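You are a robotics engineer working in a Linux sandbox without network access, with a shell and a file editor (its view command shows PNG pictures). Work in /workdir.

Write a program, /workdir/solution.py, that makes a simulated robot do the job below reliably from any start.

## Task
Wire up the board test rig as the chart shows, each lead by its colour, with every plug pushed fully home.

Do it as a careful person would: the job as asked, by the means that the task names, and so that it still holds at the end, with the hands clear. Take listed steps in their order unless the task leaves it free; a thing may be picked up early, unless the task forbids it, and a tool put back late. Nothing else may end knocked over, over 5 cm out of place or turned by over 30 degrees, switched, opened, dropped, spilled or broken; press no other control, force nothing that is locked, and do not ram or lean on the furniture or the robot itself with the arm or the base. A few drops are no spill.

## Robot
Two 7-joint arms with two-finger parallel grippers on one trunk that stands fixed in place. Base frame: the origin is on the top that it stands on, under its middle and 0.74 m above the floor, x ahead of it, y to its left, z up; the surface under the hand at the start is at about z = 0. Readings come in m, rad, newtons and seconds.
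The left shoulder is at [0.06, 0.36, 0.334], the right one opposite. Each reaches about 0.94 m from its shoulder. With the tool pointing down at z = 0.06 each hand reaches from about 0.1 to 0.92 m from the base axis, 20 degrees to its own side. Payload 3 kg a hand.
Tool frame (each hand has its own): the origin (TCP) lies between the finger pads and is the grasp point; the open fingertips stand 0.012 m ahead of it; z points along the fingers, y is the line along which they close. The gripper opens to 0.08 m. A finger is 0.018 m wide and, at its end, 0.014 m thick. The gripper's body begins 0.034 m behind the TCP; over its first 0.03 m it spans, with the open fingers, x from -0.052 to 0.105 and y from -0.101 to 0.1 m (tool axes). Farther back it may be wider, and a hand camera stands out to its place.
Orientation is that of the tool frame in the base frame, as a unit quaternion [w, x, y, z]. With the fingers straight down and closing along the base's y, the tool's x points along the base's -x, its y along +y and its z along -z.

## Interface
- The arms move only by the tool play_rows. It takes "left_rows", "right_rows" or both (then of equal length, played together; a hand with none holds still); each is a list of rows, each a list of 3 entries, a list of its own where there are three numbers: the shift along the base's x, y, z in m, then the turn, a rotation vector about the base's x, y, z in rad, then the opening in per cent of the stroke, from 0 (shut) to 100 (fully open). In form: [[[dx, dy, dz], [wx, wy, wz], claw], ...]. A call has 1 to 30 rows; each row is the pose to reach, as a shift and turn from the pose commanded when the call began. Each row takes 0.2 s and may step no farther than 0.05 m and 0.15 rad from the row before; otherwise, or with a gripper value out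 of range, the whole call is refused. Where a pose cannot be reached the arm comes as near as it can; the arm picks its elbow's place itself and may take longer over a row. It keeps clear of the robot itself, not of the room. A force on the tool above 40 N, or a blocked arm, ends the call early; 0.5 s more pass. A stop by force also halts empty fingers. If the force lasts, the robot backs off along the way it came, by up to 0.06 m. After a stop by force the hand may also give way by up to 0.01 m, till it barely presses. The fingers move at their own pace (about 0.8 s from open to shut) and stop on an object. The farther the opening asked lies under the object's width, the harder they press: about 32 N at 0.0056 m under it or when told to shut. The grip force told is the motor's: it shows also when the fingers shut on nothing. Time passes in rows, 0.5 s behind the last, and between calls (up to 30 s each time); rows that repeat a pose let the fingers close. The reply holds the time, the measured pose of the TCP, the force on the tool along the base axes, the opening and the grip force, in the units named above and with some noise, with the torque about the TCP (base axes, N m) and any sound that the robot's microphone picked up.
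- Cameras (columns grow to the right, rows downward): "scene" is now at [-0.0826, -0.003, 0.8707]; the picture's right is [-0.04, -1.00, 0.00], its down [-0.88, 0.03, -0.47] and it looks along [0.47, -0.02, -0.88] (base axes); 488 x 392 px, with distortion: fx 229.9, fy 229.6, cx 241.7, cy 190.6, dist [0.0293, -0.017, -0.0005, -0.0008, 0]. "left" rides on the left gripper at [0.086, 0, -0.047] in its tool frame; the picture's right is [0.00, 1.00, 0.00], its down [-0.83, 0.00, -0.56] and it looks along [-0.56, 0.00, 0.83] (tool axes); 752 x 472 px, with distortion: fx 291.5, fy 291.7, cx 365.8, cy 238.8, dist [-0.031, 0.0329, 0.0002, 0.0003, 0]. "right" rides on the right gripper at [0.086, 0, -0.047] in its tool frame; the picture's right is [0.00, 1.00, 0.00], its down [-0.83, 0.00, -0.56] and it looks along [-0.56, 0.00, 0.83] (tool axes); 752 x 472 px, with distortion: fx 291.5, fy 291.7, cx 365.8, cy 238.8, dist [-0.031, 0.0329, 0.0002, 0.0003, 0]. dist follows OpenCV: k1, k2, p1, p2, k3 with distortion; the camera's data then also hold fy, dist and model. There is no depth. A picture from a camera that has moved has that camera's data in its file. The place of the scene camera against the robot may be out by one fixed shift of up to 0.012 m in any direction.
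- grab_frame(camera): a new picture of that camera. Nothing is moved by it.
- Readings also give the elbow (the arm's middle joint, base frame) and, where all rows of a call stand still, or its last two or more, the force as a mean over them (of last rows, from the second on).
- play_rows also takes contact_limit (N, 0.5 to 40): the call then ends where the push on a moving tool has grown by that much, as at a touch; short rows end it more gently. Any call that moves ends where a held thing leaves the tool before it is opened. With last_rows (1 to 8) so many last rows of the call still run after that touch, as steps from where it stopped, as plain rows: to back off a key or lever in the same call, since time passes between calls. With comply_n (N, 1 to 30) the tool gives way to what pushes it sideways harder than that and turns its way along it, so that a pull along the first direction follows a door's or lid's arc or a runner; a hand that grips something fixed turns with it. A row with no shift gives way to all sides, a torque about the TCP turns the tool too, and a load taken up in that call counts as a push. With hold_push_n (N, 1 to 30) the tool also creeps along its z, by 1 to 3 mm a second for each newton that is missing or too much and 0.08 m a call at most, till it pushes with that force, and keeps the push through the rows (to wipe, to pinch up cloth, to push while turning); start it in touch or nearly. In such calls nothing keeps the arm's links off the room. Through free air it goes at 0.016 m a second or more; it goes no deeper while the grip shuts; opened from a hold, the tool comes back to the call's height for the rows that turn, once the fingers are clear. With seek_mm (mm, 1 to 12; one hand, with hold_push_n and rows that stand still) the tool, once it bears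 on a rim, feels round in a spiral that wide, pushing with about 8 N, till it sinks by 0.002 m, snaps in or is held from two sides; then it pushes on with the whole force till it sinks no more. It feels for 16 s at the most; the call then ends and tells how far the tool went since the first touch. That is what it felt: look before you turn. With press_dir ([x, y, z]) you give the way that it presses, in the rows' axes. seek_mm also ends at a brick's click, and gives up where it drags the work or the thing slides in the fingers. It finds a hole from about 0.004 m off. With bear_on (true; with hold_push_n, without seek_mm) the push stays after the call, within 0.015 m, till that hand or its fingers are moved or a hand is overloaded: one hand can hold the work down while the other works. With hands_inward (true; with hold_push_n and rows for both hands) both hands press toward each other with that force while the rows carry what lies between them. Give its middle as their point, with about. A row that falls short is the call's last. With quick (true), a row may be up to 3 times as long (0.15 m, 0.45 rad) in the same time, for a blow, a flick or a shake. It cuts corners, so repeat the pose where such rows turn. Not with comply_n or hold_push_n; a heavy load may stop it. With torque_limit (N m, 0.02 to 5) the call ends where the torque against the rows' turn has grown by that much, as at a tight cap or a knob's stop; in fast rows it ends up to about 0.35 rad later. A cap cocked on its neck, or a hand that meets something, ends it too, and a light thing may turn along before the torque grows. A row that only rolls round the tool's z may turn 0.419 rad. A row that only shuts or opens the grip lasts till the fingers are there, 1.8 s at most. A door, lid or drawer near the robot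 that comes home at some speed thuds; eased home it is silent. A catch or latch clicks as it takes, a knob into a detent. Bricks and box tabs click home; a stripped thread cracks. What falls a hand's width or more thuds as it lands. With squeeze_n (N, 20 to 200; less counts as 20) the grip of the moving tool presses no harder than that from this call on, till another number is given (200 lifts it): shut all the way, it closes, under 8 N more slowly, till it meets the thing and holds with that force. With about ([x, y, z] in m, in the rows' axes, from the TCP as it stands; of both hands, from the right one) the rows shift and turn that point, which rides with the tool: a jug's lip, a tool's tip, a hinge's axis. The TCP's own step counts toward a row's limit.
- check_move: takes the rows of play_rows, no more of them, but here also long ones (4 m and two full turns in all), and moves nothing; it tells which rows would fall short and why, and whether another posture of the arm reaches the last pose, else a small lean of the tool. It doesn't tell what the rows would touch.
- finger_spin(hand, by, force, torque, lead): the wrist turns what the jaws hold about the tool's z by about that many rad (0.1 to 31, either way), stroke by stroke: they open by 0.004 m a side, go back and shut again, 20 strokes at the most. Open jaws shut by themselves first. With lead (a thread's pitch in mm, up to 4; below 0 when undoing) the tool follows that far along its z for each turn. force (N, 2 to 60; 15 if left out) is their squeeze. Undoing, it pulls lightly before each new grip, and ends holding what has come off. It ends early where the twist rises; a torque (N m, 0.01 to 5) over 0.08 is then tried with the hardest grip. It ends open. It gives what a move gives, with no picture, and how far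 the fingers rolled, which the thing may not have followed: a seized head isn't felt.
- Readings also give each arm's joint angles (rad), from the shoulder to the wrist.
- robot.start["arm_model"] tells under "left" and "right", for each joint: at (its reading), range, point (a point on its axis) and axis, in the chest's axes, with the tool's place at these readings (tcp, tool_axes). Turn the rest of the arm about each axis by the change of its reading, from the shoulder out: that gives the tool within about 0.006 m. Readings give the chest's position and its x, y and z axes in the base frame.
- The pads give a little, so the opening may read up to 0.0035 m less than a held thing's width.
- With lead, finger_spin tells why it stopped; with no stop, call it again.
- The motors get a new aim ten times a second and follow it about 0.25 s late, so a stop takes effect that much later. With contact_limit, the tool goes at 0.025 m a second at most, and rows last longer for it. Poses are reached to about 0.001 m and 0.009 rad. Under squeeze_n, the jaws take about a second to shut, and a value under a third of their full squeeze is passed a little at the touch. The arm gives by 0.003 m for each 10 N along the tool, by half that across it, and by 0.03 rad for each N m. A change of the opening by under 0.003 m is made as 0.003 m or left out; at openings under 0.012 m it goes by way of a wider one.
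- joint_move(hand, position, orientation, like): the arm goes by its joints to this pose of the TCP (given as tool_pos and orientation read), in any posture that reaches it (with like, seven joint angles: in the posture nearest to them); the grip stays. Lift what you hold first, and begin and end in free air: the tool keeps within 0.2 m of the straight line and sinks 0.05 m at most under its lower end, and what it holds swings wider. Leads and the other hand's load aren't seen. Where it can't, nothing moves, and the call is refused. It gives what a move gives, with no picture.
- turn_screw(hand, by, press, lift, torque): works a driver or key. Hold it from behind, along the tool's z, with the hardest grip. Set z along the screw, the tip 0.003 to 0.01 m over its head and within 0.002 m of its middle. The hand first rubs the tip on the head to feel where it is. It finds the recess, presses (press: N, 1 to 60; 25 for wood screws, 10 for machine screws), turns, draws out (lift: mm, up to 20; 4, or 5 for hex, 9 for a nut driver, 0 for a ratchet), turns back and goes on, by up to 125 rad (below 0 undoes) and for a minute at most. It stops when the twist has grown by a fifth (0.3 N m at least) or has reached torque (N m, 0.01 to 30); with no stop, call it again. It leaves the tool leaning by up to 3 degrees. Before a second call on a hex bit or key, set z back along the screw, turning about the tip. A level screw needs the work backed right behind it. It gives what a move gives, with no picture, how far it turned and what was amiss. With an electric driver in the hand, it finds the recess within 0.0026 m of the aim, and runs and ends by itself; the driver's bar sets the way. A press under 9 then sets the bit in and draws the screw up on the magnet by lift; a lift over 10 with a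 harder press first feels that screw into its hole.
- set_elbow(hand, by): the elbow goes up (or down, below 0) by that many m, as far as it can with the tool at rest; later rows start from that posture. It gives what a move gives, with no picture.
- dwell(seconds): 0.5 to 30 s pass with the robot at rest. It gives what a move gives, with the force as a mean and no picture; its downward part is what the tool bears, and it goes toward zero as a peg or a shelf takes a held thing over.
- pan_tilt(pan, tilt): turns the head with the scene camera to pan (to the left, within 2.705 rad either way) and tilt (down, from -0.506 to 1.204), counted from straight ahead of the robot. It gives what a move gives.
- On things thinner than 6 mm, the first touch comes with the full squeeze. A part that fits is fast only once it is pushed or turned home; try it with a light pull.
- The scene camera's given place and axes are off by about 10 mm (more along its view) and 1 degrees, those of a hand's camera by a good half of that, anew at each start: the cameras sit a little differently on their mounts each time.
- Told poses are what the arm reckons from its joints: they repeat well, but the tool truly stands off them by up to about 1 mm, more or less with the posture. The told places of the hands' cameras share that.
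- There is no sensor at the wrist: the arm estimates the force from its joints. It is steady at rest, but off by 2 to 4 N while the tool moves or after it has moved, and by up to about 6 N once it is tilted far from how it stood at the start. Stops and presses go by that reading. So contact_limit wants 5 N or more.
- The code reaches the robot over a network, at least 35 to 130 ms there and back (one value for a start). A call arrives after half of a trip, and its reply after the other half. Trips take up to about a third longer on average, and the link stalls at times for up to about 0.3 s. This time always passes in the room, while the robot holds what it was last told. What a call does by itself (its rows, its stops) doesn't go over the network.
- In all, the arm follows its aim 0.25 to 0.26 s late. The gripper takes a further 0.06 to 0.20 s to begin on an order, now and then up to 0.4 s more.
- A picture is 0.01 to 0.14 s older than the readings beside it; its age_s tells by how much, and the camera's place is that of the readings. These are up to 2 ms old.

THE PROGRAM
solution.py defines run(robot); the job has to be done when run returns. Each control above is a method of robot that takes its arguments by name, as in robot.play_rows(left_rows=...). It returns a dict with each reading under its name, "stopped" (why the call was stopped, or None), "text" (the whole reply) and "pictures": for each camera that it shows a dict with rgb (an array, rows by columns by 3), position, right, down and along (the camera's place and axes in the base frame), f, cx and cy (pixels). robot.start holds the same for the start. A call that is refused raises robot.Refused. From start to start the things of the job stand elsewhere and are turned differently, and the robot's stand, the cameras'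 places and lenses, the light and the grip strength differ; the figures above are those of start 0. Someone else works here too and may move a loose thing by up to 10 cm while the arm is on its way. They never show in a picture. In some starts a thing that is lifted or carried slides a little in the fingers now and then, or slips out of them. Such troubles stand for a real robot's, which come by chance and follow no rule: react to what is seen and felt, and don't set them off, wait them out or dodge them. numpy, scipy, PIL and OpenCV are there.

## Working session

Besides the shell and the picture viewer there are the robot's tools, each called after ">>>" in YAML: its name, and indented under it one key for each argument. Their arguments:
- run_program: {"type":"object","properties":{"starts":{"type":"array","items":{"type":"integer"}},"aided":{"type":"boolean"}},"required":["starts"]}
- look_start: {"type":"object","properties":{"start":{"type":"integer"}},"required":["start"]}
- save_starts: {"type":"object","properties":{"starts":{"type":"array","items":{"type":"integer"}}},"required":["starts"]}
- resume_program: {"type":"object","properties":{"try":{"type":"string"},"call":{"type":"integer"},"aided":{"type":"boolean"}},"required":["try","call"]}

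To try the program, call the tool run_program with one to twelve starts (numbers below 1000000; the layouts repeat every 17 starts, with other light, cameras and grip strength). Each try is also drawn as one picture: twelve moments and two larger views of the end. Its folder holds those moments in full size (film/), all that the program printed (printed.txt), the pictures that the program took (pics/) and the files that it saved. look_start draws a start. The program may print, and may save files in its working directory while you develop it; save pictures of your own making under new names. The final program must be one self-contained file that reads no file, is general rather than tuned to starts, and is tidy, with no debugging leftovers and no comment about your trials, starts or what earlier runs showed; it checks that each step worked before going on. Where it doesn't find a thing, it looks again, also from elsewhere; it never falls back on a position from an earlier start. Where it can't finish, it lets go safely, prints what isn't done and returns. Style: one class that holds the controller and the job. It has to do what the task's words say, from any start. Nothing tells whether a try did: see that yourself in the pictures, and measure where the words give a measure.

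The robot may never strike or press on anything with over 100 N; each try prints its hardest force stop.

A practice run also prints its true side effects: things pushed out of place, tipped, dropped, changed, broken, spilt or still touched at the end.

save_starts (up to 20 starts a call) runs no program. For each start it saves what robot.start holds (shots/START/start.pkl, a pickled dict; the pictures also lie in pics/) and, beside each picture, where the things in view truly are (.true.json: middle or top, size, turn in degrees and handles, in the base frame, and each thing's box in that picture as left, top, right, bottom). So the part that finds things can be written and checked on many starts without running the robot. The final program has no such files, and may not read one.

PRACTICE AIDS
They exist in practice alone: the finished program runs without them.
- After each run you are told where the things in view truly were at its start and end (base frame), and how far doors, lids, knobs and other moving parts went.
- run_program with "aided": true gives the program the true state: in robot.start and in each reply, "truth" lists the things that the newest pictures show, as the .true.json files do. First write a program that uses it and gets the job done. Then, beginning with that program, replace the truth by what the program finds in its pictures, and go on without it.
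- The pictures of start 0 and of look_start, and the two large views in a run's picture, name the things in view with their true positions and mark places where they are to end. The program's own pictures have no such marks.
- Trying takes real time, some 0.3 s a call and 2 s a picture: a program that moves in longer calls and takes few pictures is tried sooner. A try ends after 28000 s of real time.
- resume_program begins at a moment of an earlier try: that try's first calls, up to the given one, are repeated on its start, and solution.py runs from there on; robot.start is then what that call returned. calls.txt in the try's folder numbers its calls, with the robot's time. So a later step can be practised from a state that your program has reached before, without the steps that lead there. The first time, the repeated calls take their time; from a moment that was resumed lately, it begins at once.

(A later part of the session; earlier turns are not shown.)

```bash
cd /workdir && for s in 264 274 276 261; do echo == $s; grep -B16 -A14 "!! seat" runs/050_start$s/notes.txt | grep -v "PIC\|^= l\|^> l" | sed 's/  */ /g' | cut -c1-150 | head -62; done
```

```text
== 264
> enter (_, [470.1 117.7 40.5] e[0. 0. 0.1], [-14.5 0. 24.2] e[-179.9 -31.6 180. ])
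 #597 play_ l t1199 [ 2.7 -17.9 -3.7] -> [422.1 118.3 77.3] F [0. 1.4 0. ] g10.9 q 
 #598 play_ l t1201 [ 2. -0.6 -23.8] -> [423.9 117.8 53.1] F [-1. 1.6 -0.1] g10.9 q 
 #599 play_ l t1202 [ 2.2 -0.1 0.4] -> [426.6 117.8 53.9] F [-0.4 1.9 -0.3] g10.9 q 
 #600 play_ l t1205 [13. 0. 0.] -> [437.4 118. 53.8] F [-7.2 2.8 0.6] g10.9 q 
= enter [-420. 1900. -280.]
> push_home (_, [470.1 117.7 40.5] e[0. 0. 0.1], [-14.5 0. 24.2] e[-179.9 -31.6 180. ], [-420. 1900. -280.])
 #601 play_ l t1208 [8.8 0.3 0.3] -> [443.5 118. 53.8] F [-13. 2.5 -0.6] g10.9 q snap 
> seat ([1000. 0.9 0. ], [-420. 1900. -280.])
 #602 play_ l t1209 [ 4. 0.2 -0.1] -> [445.6 118.2 53.1] F [-22.3 1.5 0.9] g11.1 q 
 #603 play_ l t1211 [ 1.2 -0.1 0.4] -> [447.3 118.1 53.2] F [-20.8 5.3 0.2] g11.0 q 
 #604 play_ l t1212 [1.7 1. 0.1] -> [448.8 118. 53.5] F [-20.6 1.8 -0.5] g11.0 q 
 #605 play_ l t1213 [ 1.7 -0. -0.1] -> [451.1 117.9 53.8] F [-18.9 2.4 -0.6] g11.0 q 
 #606 play_ l t1215 [ 2.2 0.1 -0.1] -> [453.5 118.3 54. ] F [-18.2 1. 1.4] g10.9 q 
 #607 play_ l t1216 [ 2.5 -0.3 0.5] -> [455.9 118. 54.4] F [-16.6 1.7 -0.9] g10.9 q 
!! seat RuntimeError('the plug does not come to its end stop')
!! push_home RuntimeError('the plug does not come to its end stop')
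!! carry_out RuntimeError('the plug does not come to its end stop')
PRINT Trouble: the plug does not come to its end stop
 #608 play_ l t1220 [-72.8 -0.1 2. ] -> [388.4 118.4 56.6] F [-0.4 -0.2 -0.7] g10.9 q pop 
 #609 play_ l t1222 [ 0. 0. 38.4] -> [388.6 118.3 95.4] F [-0.7 0.7 -1. ] g10.9 q [ 2. 0.6 -0.9 2.5 2.3 -0. -1.1] 
 #610 play_ l t1226 [-1.2 77.6 -0.1] -> [387.1 196.1 95.1] F [0.5 0.8 0.3] g10.9 q [ 2.1 0.7 -1.2 2.7 2.4 0.2 -1.2] 
 #611 play_ l t1230 [-0.8 77.4 0.1] -> [386.4 273.5 95.4] F [ 0.3 -0.4 2.1] g10.9 q [ 2.1 0.7 -1.3 2.8 2.4 0.4 -1.4] 
 #612 joint l t1231 -> [386.4 274. 95.2] F [-0.7 1.8 0.5] g10.9 q [ 2. 0.5 -1.3 2.8 2.6 0.2 -1.8] 
 #613 play_ l t1234 [-1.3 77.1 -0. ] -> [385.3 350.4 94.8] F [0.5 0.1 1.5] g10.9 q [ 1.9 0.6 -1.4 2.9 2.5 0.4 -1.8] 
 #614 joint l t1236 -> [385. 351.6 94.8] F [-0.9 1.3 -0.1] g10.9 q [ 1.8 0.4 -1.5 2.9 2.6 0.3 -2.1] 
 #615 play_ l t1239 [-1.1 77.2 0.3] -> [383.7 428.1 95.4] F [0.5 1.5 1. ] g10.9 q [ 1.6 0.4 -1.5 2.9 2.4 0.4 -2.2] 
--
> enter (_, [470.1 117.6 40.1] e[0. 0. 0.1], [-17.6 0.1 16.1] e[-179.8 -14.1 180. ])
 #655 play_ l t1314 [ 2.9 -19.1 -3.2] -> [426.4 117.1 75.9] F [0. 1.6 1.1] g12.6 q 
 #656 play_ l t1315 [ 1.7 0.5 -24.5] -> [427.9 117.3 51.3] F [-0.6 0.3 0.6] g12.6 q 
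 #657 play_ l t1316 [2.2 0.3 0.1] -> [429.8 117.8 51.5] F [-1.8 1. -0.2] g12.6 q 
 #658 play_ l t1319 [13. 0. 0.] -> [441.9 117.7 50.9] F [-6.5 2.6 -2.4] g12.6 q 
= enter [-1770. 960. -250.]
> push_home (_, [470.1 117.6 40.1] e[0. 0. 0.1], [-17.6 0.1 16.1] e[-179.8 -14.1 180. ], [-1770. 960. -250.])
 #659 play_ l t1322 [ 8.2 0.5 -0.7] -> [447.1 117.7 50.5] F [-14.4 2.7 1.9] g12.6 q snap 
> seat ([1000. 0.9 0. ], [-1770. 960. -250.])
 #660 play_ l t1324 [4. 0.5 0.6] -> [448.4 117.9 50.4] F [-22.8 2.9 0.3] g12.6 q 
 #661 play_ l t1325 [1.5 0.6 0.2] -> [449.5 118.1 50.5] F [-24.5 0.3 2.3] g12.6 q 
 #662 play_ l t1326 [ 1. -0.2 0.8] -> [450.2 118. 50.4] F [-23.8 2.4 -0.3] g12.8 q 
 #663 play_ l t1328 [ 1.2 0.4 -0. ] -> [451.4 117.9 50.3] F [-24.1 1.1 -0.5] g12.8 q 
 #664 play_ l t1329 [ 1.1 0.1 -0.1] -> [452.8 118.1 50.5] F [-24.9 1.5 -0.3] g12.8 q 
 #665 play_ l t1330 [ 0.9 0.2 -0. ] -> [453.3 118.1 50.5] F [-24.5 1.9 -0.6] g12.6 q 
!! seat RuntimeError('the plug does not come to its end stop')
!! push_home RuntimeError('the plug does not come to its end stop')
!! carry_out RuntimeError('the plug does not come to its end stop')
PRINT Trouble: the plug does not come to its end stop
 #666 play_ l t1334 [-70.2 -0.1 2. ] -> [390.4 119.6 54.7] F [-0.9 2.3 1. ] g11.8 q pop 
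 #667 play_ l t1336 [ 0. 0. 40.3] -> [390.6 119.5 94. ] F [-0.1 2.2 -1. ] g11.8 q [ 2.1 0.6 -1.2 2.7 1.3 0.3 -0.2] 
 #668 play_ l t1340 [-3.6 77. 0.2] -> [387. 196.6 94.8] F [-0.9 1.5 0.5] g11.8 q [ 2. 0.4 -1.2 2.8 1.4 0.2 -0.5] 
 #669 play_ l t1343 [-3.5 76.9 -0.4] -> [383.5 274. 94.5] F [-0.1 0.5 0.7] g11.8 q [ 1.9 0.3 -1.3 2.9 1.6 0.1 -0.9] 
 #670 joint l t1345 -> [383.5 273.1 94.7] F [0.1 0.9 0.8] g11.8 q [ 2.1 0.6 -1.4 2.9 1.7 0.4 -0.8] 
 #671 play_ l t1348 [-3.6 77.3 -0.1] -> [379.9 351.1 93.9] F [-0.2 0.7 -0.5] g11.8 q [ 1.9 0.6 -1.5 2.9 1.7 0.5 -1.1] 
 #672 play_ l t1352 [-3.6 76.3 0.9] -> [376. 427.1 95. ] F [-0.4 0. 0.6] g11.8 q [ 1.7 0.7 -1.5 2.9 1.7 0.6 -1.4] 
 #673 play_ l t1356 [-3.3 77.3 0. ] -> [372.7 504.8 95.1] F [ 0.1 1.4 -0.3] g11.7 q [ 1.3 0.7 -1.5 2.8 1.7 0.7 -1.6] 
== 274
 #277 play_ r t568 [ 3.3 -18.5 -3.6] -> [ 425.2 -104.3 76.2] F [-2.4 1.8 0.1] g10.6 q 
 #278 play_ r t570 [ 2.1 0.5 -24.3] -> [ 428.2 -103.9 51.8] F [-1.9 -0.5 0.7] g10.6 q 
 #279 play_ r t571 [1.1 0.1 0.1] -> [ 428.7 -103.4 52.2] F [-2.5 0.3 0.1] g10.6 q 
 #280 play_ r t574 [13. 0. 0.] -> [ 440.5 -103.6 51.3] F [-7.4 -0.3 -1.8] g10.6 q 
= enter [-2500. 330. 100.]
> push_home (_, [ 469.3 -103.7 39.9] e[0. 0. 0.1], [-17.4 -0. 16.8] e[ 179.9 -14.4 -180. ], [-2500. 330. 100.])
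 #281 play_ r t576 [ 8.8 -0.2 -0.6] -> [ 445.8 -103.4 51.9] F [-20.4 -0.8 4.4] g10.6 q 
 #282 play_ r t578 [ 3.5 -0.3 1.3] -> [ 448.5 -103.6 52.1] F [-21.7 -0.4 0.6] g10.6 q snap 
> seat ([1000. 2.2 0. ], [-2500. 330. 100.])
 #283 play_ r t580 [ 3.3 -0.2 0.2] -> [ 449.5 -103.3 52.2] F [-29.3 -2.5 4.3] g10.6 q 
 #284 play_ r t581 [ 1. -0.8 1.3] -> [ 450.5 -103.7 52.7] F [-29.4 -0.9 0.1] g10.6 q 
 #285 play_ r t583 [ 1. -0.4 0. ] -> [ 450.8 -103.7 52.7] F [-29.4 -0.9 -0.2] g10.6 q 
 #286 play_ r t584 [ 1. -0.4 -0.1] -> [ 451.7 -103.8 52.6] F [-28.3 1.6 -2.2] g10.6 q 
 #287 play_ r t585 [ 1.3 0.4 -0.7] -> [ 453.9 -103.8 52.6] F [-27.9 1.9 0.9] g10.6 q 
 #288 play_ r t587 [1.4 0.5 0.2] -> [ 454.9 -103.7 52.4] F [-28.7 -0.1 -1.3] g10.6 q 
!! seat RuntimeError('the plug does not come to its end stop')
!! push_home RuntimeError('the plug does not come to its end stop')
!! carry_out RuntimeError('the plug does not come to its end stop')
PRINT Trouble: the plug does not come to its end stop
 #289 play_ r t588 [-72.6 -0.2 2. ] -> [ 449.8 -103.8 53.9] F [-9.4 0.6 2.5] g10.6 q STOP stopped in row 6 (right hand): the force on the tool changed
 #290 play_ r t590 [ 0. 0. 41.1] -> [ 449.9 -103.7 54. ] F [-5. -0.9 -0.3] g10.6 q [ 1.8 0.8 -1. 2.5 1.5 0.4 -0.4] STOP stopped in row 2 (right hand):
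 #291 play_ r t591 [-31.2 63.9 16.4] -> [ 449.8 -103.3 54. ] F [-1.7 -0.7 -0.8] g10.6 q [ 1.8 0.8 -1. 2.5 1.4 0.4 -0.3] STOP stopped in row 2 (right h
!! lay_down RuntimeError('the lead is caught or has left the fingers')
PRINT The plug is put down on the spot: the lead is caught or has left the fingers
 #292 play_ r t592 [ 0. 0. -36.] -> [ 450.1 -103.6 53. ] F [ 0.1 -0.1 -0.6] g10.6 q STOP stopped in row 2 (right hand): the force on the tool changed 
 #293 play_ r t593 [0. 0. 0.] -> [ 450.8 -103.8 53.9] F [-0.5 0.1 0.7] g19.5 q 
 #294 play_ r t602 [ 0. 0. 196.1] -> [ 450.2 -103.2 249.9] F [-0.9 0. -2. ] g19.5 q [ 2.5 0.7 -1.8 2.5 0.9 0.8 0. ] 
--
 #640 play_ r t1258 [ 2.2 -0.5 -24.2] -> [ 427.5 -198.7 51.8] F [-0.6 2. 2.8] g10.6 q 
 #641 play_ r t1259 [2. 0.3 0.3] -> [ 430.1 -198.5 52.4] F [-1.1 1.1 0.8] g10.6 q 
 #642 play_ r t1262 [13. 0. 0.] -> [ 441.2 -198.6 51.4] F [-8.2 1.9 -2.7] g10.6 q 
= enter [-1130. 1130. 850.]
> push_home (_, [ 469.5 -198.3 40. ] e[0. 0. 0.1], [-17. -0. 17.3] e[ 179.9 -15.6 -180. ], [-1130. 1130. 850.])
 #643 play_ r t1265 [ 8.4 0.3 -1.1] -> [ 444.9 -198.4 51.7] F [-24.9 1.3 3.5] g10.6 q 
 #644 play_ r t1267 [3.7 0.1 0.8] -> [ 449.6 -198.4 51.8] F [-20.4 -1.1 0.6] g10.6 q 
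 #645 play_ r t1268 [ 1.5 -0.7 -0.1] -> [ 451.2 -198.6 51.6] F [-22.2 0.4 3.7] g10.6 q snap 
> seat ([1000. 2.2 0. ], [-1130. 1130. 850.])
 #646 play_ r t1270 [ 3.3 -0.2 0.8] -> [ 452.8 -198.5 51.8] F [-27.2 -0.7 2.2] g10.6 q 
 #647 play_ r t1271 [ 1.8 -0.5 0.4] -> [ 454.6 -198.7 52.2] F [-27.3 3. 2.4] g10.6 q 
 #648 play_ r t1273 [1.8 0.6 0.5] -> [ 456. -198.5 52.3] F [-28.4 0. 2.8] g10.6 q 
 #649 play_ r t1274 [ 1.5 -0.3 0.6] -> [ 456.7 -198.8 52.4] F [-29.3 -0.2 -1. ] g10.6 q 
 #650 play_ r t1276 [ 1.2 -0.4 -0.6] -> [ 457.8 -198.6 52.2] F [-29.9 0.3 1.9] g10.6 q 
 #651 play_ r t1277 [ 1. -0.2 0.3] -> [ 457.8 -198.6 52.2] F [-32.1 -0.2 -0.3] g10.6 q 
!! seat RuntimeError('the plug does not come to its end stop')
!! push_home RuntimeError('the plug does not come to its end stop')
!! carry_out RuntimeError('the plug does not come to its end stop')
PRINT Trouble: the plug does not come to its end stop
 #652 play_ r t1279 [-75.3 -0.2 2. ] -> [ 455.6 -198.7 53.3] F [-5.6 1.4 -2. ] g10.6 q STOP stopped in row 5 (right hand): the force on the tool chang
 #653 play_ r t1280 [ 0. 0. 41.7] -> [ 455.7 -198.7 53.8] F [-1.1 0.3 -0.9] g10.6 q [ 1.7 0.7 -1. 2.5 1.7 0.3 -0.8] STOP stopped in row 2 (right hand)
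 #654 play_ r t1281 [-29.1 -70.3 16.5] -> [ 455.7 -198.9 53.8] F [-4.4 1.1 0.4] g10.6 q [ 1.7 0.7 -1. 2.5 1.7 0.3 -0.8] STOP stopped in row 1 (right h
!! lay_down RuntimeError('the lead is caught or has left the fingers')
PRINT The plug is put down on the spot: the lead is caught or has left the fingers
 #655 play_ r t1282 [ 0. 0. -35.8] -> [ 455.6 -198.7 52.2] F [-5.2 -0.5 1.8] g10.6 q STOP stopped in row 3 (right hand): the force on the tool changed
 #656 play_ r t1284 [0. 0. 0.] -> [ 455.6 -198.7 52.2] F [-1.4 -1.3 -0.1] g19.8 q 
 #657 play_ r t1292 [ 0. 0. 197.8] -> [ 456.8 -199.7 250.2] F [-0.8 1.4 -0.5] g19.8 q [ 2.4 0.8 -2. 2.7 0.9 0.8 -0.2] 
== 276
left_ft_torque: [-0.21, 0.17, 0.3]
left_finger_gap: 0.0109
left_finger_force: 39.0
left_joint angles: [1.684, 0.761, -1.18, 2.857, 2
= enter [-470. 620. 730.]
> push_home (_, [419.4 361. 40.3] e[ 0. 0. -0.], [-15.8 -0.1 20. ] e[ 179.8 -27. -179.9], [-470. 620. 730.])
 #159 play_ l t368 [ 8.6 0.1 -0. ] -> [390.5 359.5 50.5] F [-27.9 13.3 1.8] g10.9 q 
 #160 play_ l t370 [2.6 3.8 0.3] -> [395.2 360.4 50.6] F [-23.2 6.5 1.6] g10.9 q snap 
> seat ([1000. -0.3 0. ], [-470. 620. 730.])
 #161 play_ l t371 [3.1 1.8 0.3] -> [396.5 361.1 50.4] F [-29.7 1.4 3.4] g10.9 q 
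 #162 play_ l t373 [1.1 0.2 0.8] -> [397.5 361.2 51.2] F [-30.7 1.5 1.5] g10.9 q 
 #163 play_ l t374 [0.8 0.3 0.2] -> [398.5 361.3 51.1] F [-30.3 1.9 0.2] g10.9 q 
 #164 play_ l t375 [ 1. 0.4 -0.1] -> [399.3 361.5 51.1] F [-30.6 1.6 0.1] g10.9 q 
 #165 play_ l t377 [ 0.9 0.3 -0.2] -> [401. 361.3 51.2] F [-30. -0.7 0.1] g10.9 q 
 #166 play_ l t378 [ 1. -0.4 -0.2] -> [401.4 361.3 51.2] F [-32. 0.9 2.5] g10.9 q 
!! seat RuntimeError('the plug does not come to its end stop')
!! push_home RuntimeError('the plug does not come to its end stop')
!! carry_out RuntimeError('the plug does not come to its end stop')
PRINT Trouble: the plug does not come to its end stop
 #167 play_ l t380 [-44. 0. 2.] -> [366.3 358.7 51.9] F [-0.2 0.7 2.1] g10.9 q pop 
 #168 play_ l t383 [ 0. 0. 43.1] -> [366. 358.9 95.2] F [-0.2 -0.6 1. ] g10.9 q [ 2. 0.6 -1.5 3. 2.3 0.5 -1.6] 
 #169 play_ l t387 [-14.5 -71.1 -0.1] -> [351.5 287.7 95.5] F [0.2 1.4 0.6] g10.9 q [ 2.3 0.9 -1.3 3. 2.3 0.6 -1.1] 
 #170 REFUSED joint_move it found no way there; nothing moved [351.5 287.8 95.1] [ 2.1 0.3 -1.5 2.8 2.8 0.1 -2.1]
 #171 REFUSED joint_move it found no way there; nothing moved [351.5 287.7 95.5] [ 2.1 0.3 -1.5 2.8 2.8 0.1 -2.1]
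 #172 play_ l t391 [-14.6 -71. -0.4] -> [337.3 216.5 95.2] F [-0.5 -0.1 1.1] g10.9 q [ 2.5 0.8 -1.3 2.9 2.2 0.3 -0.8] 
 #173 joint l t393 -> [337.3 216.1 95.7] F [0.6 0.3 0.6] g10.9 q [ 2.2 0.5 -1.2 2.8 2.6 0.1 -1.6] 
 #174 play_ l t396 [-14.9 -70.5 -0.7] -> [322.3 145.9 94.6] F [0.3 0.8 0. ] g10.9 q [ 2.2 0.5 -1. 2.7 2.5 -0.1 -1.2] 
== 261
 #615 play_ r t1279 [ 3.1 17.4 -3.7] -> [ 426.5 -149.6 77.1] F [-0.6 -2.7 0.5] g10.6 q 
 #616 play_ r t1281 [ 1.5 0.3 -24.5] -> [ 427.3 -149.3 52.4] F [ 0. -2.1 2.5] g10.6 q 
 #617 play_ r t1282 [2.7 0. 0.2] -> [ 429.8 -149.1 52.4] F [-2. -1.3 1.4] g10.6 q 
 #618 play_ r t1285 [13. 0. 0.] -> [ 441. -149.1 53.1] F [-7.9 -2.8 2.2] g10.6 q 
= enter [-2010. -1280. 1410.]
> push_home (_, [ 470. -149.2 39.8] e[0. 0. 0.1], [-14.5 -0.1 19.9] e[ 179.5 -22.5 -179.8], [-2010. -1280. 1410.])
 #619 play_ r t1288 [ 9. -0.4 0.2] -> [ 446.3 -149.1 53. ] F [-23.3 -3.1 3. ] g10.6 q 
 #620 play_ r t1290 [ 3.9 -0.5 0.5] -> [ 450.5 -149.2 52.7] F [-21.1 -0.6 0.7] g10.6 q snap 
> seat ([1000. 0.9 0. ], [-2010. -1280. 1410.])
 #621 play_ r t1291 [ 3.3 0.2 -0.2] -> [ 451.4 -149.2 52.8] F [-28.3 -1.7 4.8] g10.6 q 
 #622 play_ r t1293 [ 1.1 -0.1 1. ] -> [ 452.8 -149.1 52.7] F [-28.7 -2.2 1.8] g10.6 q 
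 #623 play_ r t1294 [ 1. -0.3 0.1] -> [ 453.4 -149. 52.9] F [-28.7 -2.7 -0.6] g10.6 q 
 #624 play_ r t1295 [ 1. -0.4 -0.6] -> [ 454.9 -149.3 52.9] F [-29.2 -0.2 3. ] g10.6 q 
 #625 play_ r t1296 [0.9 0.3 0.5] -> [ 455.7 -149. 53. ] F [-29.5 -2.8 3. ] g10.6 q 
 #626 play_ r t1298 [ 0.8 -0.5 0.5] -> [ 456.2 -149.1 52.9] F [-28.9 -0.9 1.1] g10.6 q 
!! seat RuntimeError('the plug does not come to its end stop')
!! push_home RuntimeError('the plug does not come to its end stop')
!! carry_out RuntimeError('the plug does not come to its end stop')
PRINT Trouble: the plug does not come to its end stop
 #627 play_ r t1301 [-73.2 -0.1 2. ] -> [ 391.3 -151.1 56.6] F [ 1.1 -1.9 1.9] g10.6 q pop 
 #628 play_ r t1303 [ 0. 0. 38.4] -> [ 391. -151.1 94.7] F [ 0.3 -1.3 1. ] g10.6 q [ 2.1 0.6 -1.1 2.7 1.7 0.2 -0.6] 
 #629 play_ r t1307 [ -2.6 -70.2 0.1] -> [ 388.5 -220.7 94.9] F [0.4 0.6 0.8] g10.6 q [ 2.1 0.6 -1.2 2.8 2. 0.3 -0.9] 
 #630 play_ r t1310 [ -2.7 -70.8 0. ] -> [ 385.4 -292. 95.3] F [ 0.8 -0.5 1.9] g10.6 q [ 2.1 0.7 -1.4 2.9 2.1 0.4 -1.1] 
 #631 play_ r t1314 [ -2.2 -69.7 -0.3] -> [ 383.9 -361.6 94.9] F [-0.1 -1. 1.1] g10.6 q [ 1.9 0.8 -1.4 2.9 2.1 0.6 -1.4] 
 #632 play_ r t1315 [ -0.7 -0.1 -39.1] -> [ 383.2 -362.2 54.9] F [ 1.3 -1.7 1.6] g10.6 q 
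 #633 play_ r t1317 [ -0. 0.5 -39.1] -> [ 383. -361.3 19.1] F [ 0.5 -2.4 1.8] g10.6 q STOP stopped in row 8 (right hand): the force on the tool change
 #634 play_ r t1319 [0. 0. 0.] -> [ 383. -361.3 19.1] F [ 0.5 -2.4 1.5] g19.6 q 
```

```bash
cd /workdir && grep -n "carry_out (\|PRINT\|^> start_over\|^> reseat\|^> inspect\|pop *$" runs/050_start261/notes.txt | sed 's/  */ /g' | cut -c1-175 | sed -n 14,75p
```

```text
691:> reseat (yellow, current meter COM)
710:> carry_out (PLUG r <yellow [379. 145.6 7.6] yaw 51 c1.97> >current meter COM <at [-21. 0.] yaw 0.0 tilt 0.28 b0 l0 h0> land None cost -3.0)
755:> carry_out (PLUG r <yellow [344.2 203. 8. ] yaw 23 c1.73> >jig BAT+ <at [-21. 0.] yaw 0.0 tilt 0.25 b0 l0 h8> land None cost -1.7)
818:> carry_out (PLUG l <black [356.4 416.2 4.8] yaw 21 c1.94> >jig BAT- <at [-21. 0.] yaw 0.0 tilt 0.38 b0 l0 h0> land None cost 4.6)
868:> carry_out (PLUG l <black [375.4 338.2 7.1] yaw 63 c1.95> >supply - <at [-21. 0.] yaw -0.2 tilt 0.55 b0 l0 h0> land None cost -0.6)
921:> carry_out (PLUG r <blue [ 383.3 -361.7 6.5] yaw -18 c1.95> >voltage meter V <at [-21. 0.] yaw 0.0 tilt 0.40 b0 l0 h0> land None cost 0.2)
965:PRINT Trouble: the plug does not come to its end stop
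967: #627 play_ r t1301 [-73.2 -0.1 2. ] -> [ 391.3 -151.1 56.6] F [ 1.1 -1.9 1.9] g10.6 q pop 
980:> reseat (blue, voltage meter V)
999:> carry_out (PLUG r <blue [ 393.1 -302.1 6.3] yaw 1 c1.99> >voltage meter V <at [-21. 0.] yaw 0.0 tilt 0.28 b0 l0 h0> land None cost 0.5)
1054:> carry_out (PLUG r <blue [ 389.9 -356. 6.7] yaw -47 c1.92> >jig RAIL <at [-21. 0.] yaw 0.4 tilt 0.43 b0 l0 h0> land None cost 0.0)
1097:> inspect ()
1153:PRINT Trouble: the plug was not home in jig USB
1156:> reseat (white, jig USB)
1206: #783 play_ l t1566 [-4. -0. -0.] -> [436. -89.9 57.1] F [-0.4 -0.7 -0.5] g14.9 q pop 
1208:PRINT Trouble: the plug does not snap home
1225:> carry_out (PLUG l <white [ 392.4 -103.8 7.9] yaw 22 c1.94> >jig USB <at [-21. 0.] yaw 0.0 tilt 0.25 b0 l0 h122> land None cost -0.7)
1275:PRINT Trouble: the plug is not between the fingers
1291:> reseat (white, jig USB)
1309:> carry_out (PLUG l <white [ 339. -173.5 5.3] yaw 30 c1.07> >jig USB <at [-21. 0.] yaw 0.0 tilt 0.25 b0 l0 h10> land None cost -1.0)
1328:PRINT Trouble: the plug is not between the fingers
1364:> carry_out (PLUG l <white [ 339.6 -176. 5.3] yaw 23 c1.07> >jig USB <at [-21. 0.] yaw 0.0 tilt 0.25 b0 l0 h12> land None cost 0.1)
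1386:PRINT Trouble: the plug is not between the fingers
1424:> carry_out (FETCH l <white [ 342.9 -176.3 5.4] yaw 22 c1.09> >-204 <at [-14. -0.] yaw -0.0 tilt 0.00 b0 l23 h51> land None cost 1.0)
1440:PRINT Trouble: something lies under the hand
1467:> carry_out (PLUG l <white [ 339.1 -156.2 5.1] yaw 33 c1.10> >jig USB <at [-21. 0.] yaw 0.0 tilt 0.25 b0 l176 h232> land None cost 4.7)
1484:PRINT Trouble: something lies under the hand
1492:> carry_out (PLUG l <white [ 350.8 -152.6 6.2] yaw 47 c1.50> >jig USB <at [-21. 0.] yaw 0.0 tilt 0.25 b0 l240 h371> land None cost 2.9)
1512:PRINT Trouble: the plug is not between the fingers
1522:> carry_out (PLUG l <white [ 358.1 -147.2 5.5] yaw 44 c1.30> >jig USB <at [-21. 0.] yaw 0.0 tilt 0.25 b0 l249 h379> land None cost 3.3)
1541:PRINT Trouble: the plug is not between the fingers
1551:> carry_out (PLUG l <white [ 371.2 -140.7 5.1] yaw 38 c1.24> >jig USB <at [-21. 0.] yaw 0.0 tilt 0.25 b0 l114 h366> land None cost 3.4)
1570:PRINT Trouble: the plug is not between the fingers
1575:PRINT Trouble with the white lead: its plug cannot be brought home
1576:> start_over (white)
1598: #1031 play_ r t2024 [-4. -0. -0.] -> [ 436.9 -257.5 49.9] F [ 1. -2.1 0.3] g14.9 q pop 
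1637:> reseat (white, jig USB)
1655:> carry_out (PLUG r <white [ 392.1 -271.5 5.8] yaw 65 c1.64> >flash unit USB <at [-21. 0.] yaw 0.0 tilt 0.33 b0 l0 h0> land None cost -0.9)
1671:PRINT Trouble: the plug is not between the fingers
1681:> carry_out (PLUG r <white [ 395.5 -273.3 5.1] yaw 64 c1.66> >flash unit USB <at [-21. 0.] yaw 0.0 tilt 0.25 b0 l0 h0> land None cost -1.4)
1696:PRINT Trouble: the plug is not between the fingers
1707:> carry_out (PLUG r <white [ 383.8 -207.7 6.7] yaw 10 c1.92> >jig USB <at [-21. 0.] yaw 0.0 tilt 0.25 b0 l0 h0> land None cost -0.6)
1759:> carry_out (PLUG r <white [ 412.9 -284.2 4.7] yaw -0 c1.53> >flash unit USB <at [-21. 0.] yaw 0.0 tilt 0.33 b0 l0 h0> land None cost -0.6)
1775:PRINT Trouble: the plug is not between the fingers
1785:> carry_out (PLUG r <white [ 413.5 -287.5 4.2] yaw -1 c1.48> >flash unit USB <at [-21. 0.] yaw 0.0 tilt 0.25 b0 l0 h0> land None cost -0.8)
1801:PRINT Trouble: the plug is not between the fingers
1813:> carry_out (FETCH r <white [ 413.4 -290.6 4.1] yaw -1 c1.49> >-291 <at [-3. 0.] yaw 0.0 tilt 0.40 b0 l0 h0> land None cost -0.4)
1825:PRINT Trouble: the plug is not between the fingers
1835:> carry_out (PLUG r <white [ 413. -294.9 4.1] yaw -2 c1.50> >flash unit USB <at [-21. 0.] yaw 0.0 tilt 0.25 b0 l0 h0> land None cost -1.1)
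1851:PRINT Trouble: the plug is not between the fingers
1861:> carry_out (PLUG r <white [ 412.6 -299.9 4. ] yaw -3 c1.48> >flash unit USB <at [-21. 0.] yaw 0.0 tilt 0.35 b0 l0 h0> land None cost -0.4)
1877:PRINT Trouble: the plug is not between the fingers
1887:> carry_out (PLUG r <white [ 413.4 -304.7 4. ] yaw -5 c1.49> >flash unit USB <at [-21. 0.] yaw 0.1 tilt 0.28 b0 l0 h0> land None cost -0.8)
1903:PRINT Trouble: the plug is not between the fingers
1913:> carry_out (PLUG r <white [ 414.1 -308.7 4. ] yaw -4 c1.47> >flash unit USB <at [-21. 0.] yaw 0.1 tilt 0.33 b0 l0 h0> land None cost -0.4)
1929:PRINT Trouble: the plug is not between the fingers
1939:> carry_out (PLUG r <white [ 414.3 -312.7 3.9] yaw -5 c1.47> >flash unit USB <at [-21. 0.] yaw 0.1 tilt 0.25 b0 l0 h0> land None cost -0.5)
1955:PRINT Trouble: the plug is not between the fingers
1967:> carry_out (FETCH r <white [ 414.1 -313.8 4.2] yaw -5 c1.36> >-307 <at [-44. -0.6] yaw 0.1 tilt 0.00 b0 l0 h0> land None cost -0.6)
1994:> carry_out (PLUG r <white [ 378. -309.1 3.6] yaw -14 c1.49> >flash unit USB <at [-21. 0.] yaw 0.0 tilt 0.40 b0 l0 h0> land None cost 0.4)
2004:PRINT Trouble: the plug is no longer where it was seen
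2009:PRINT Trouble with the white lead: its plug cannot be brought home
```

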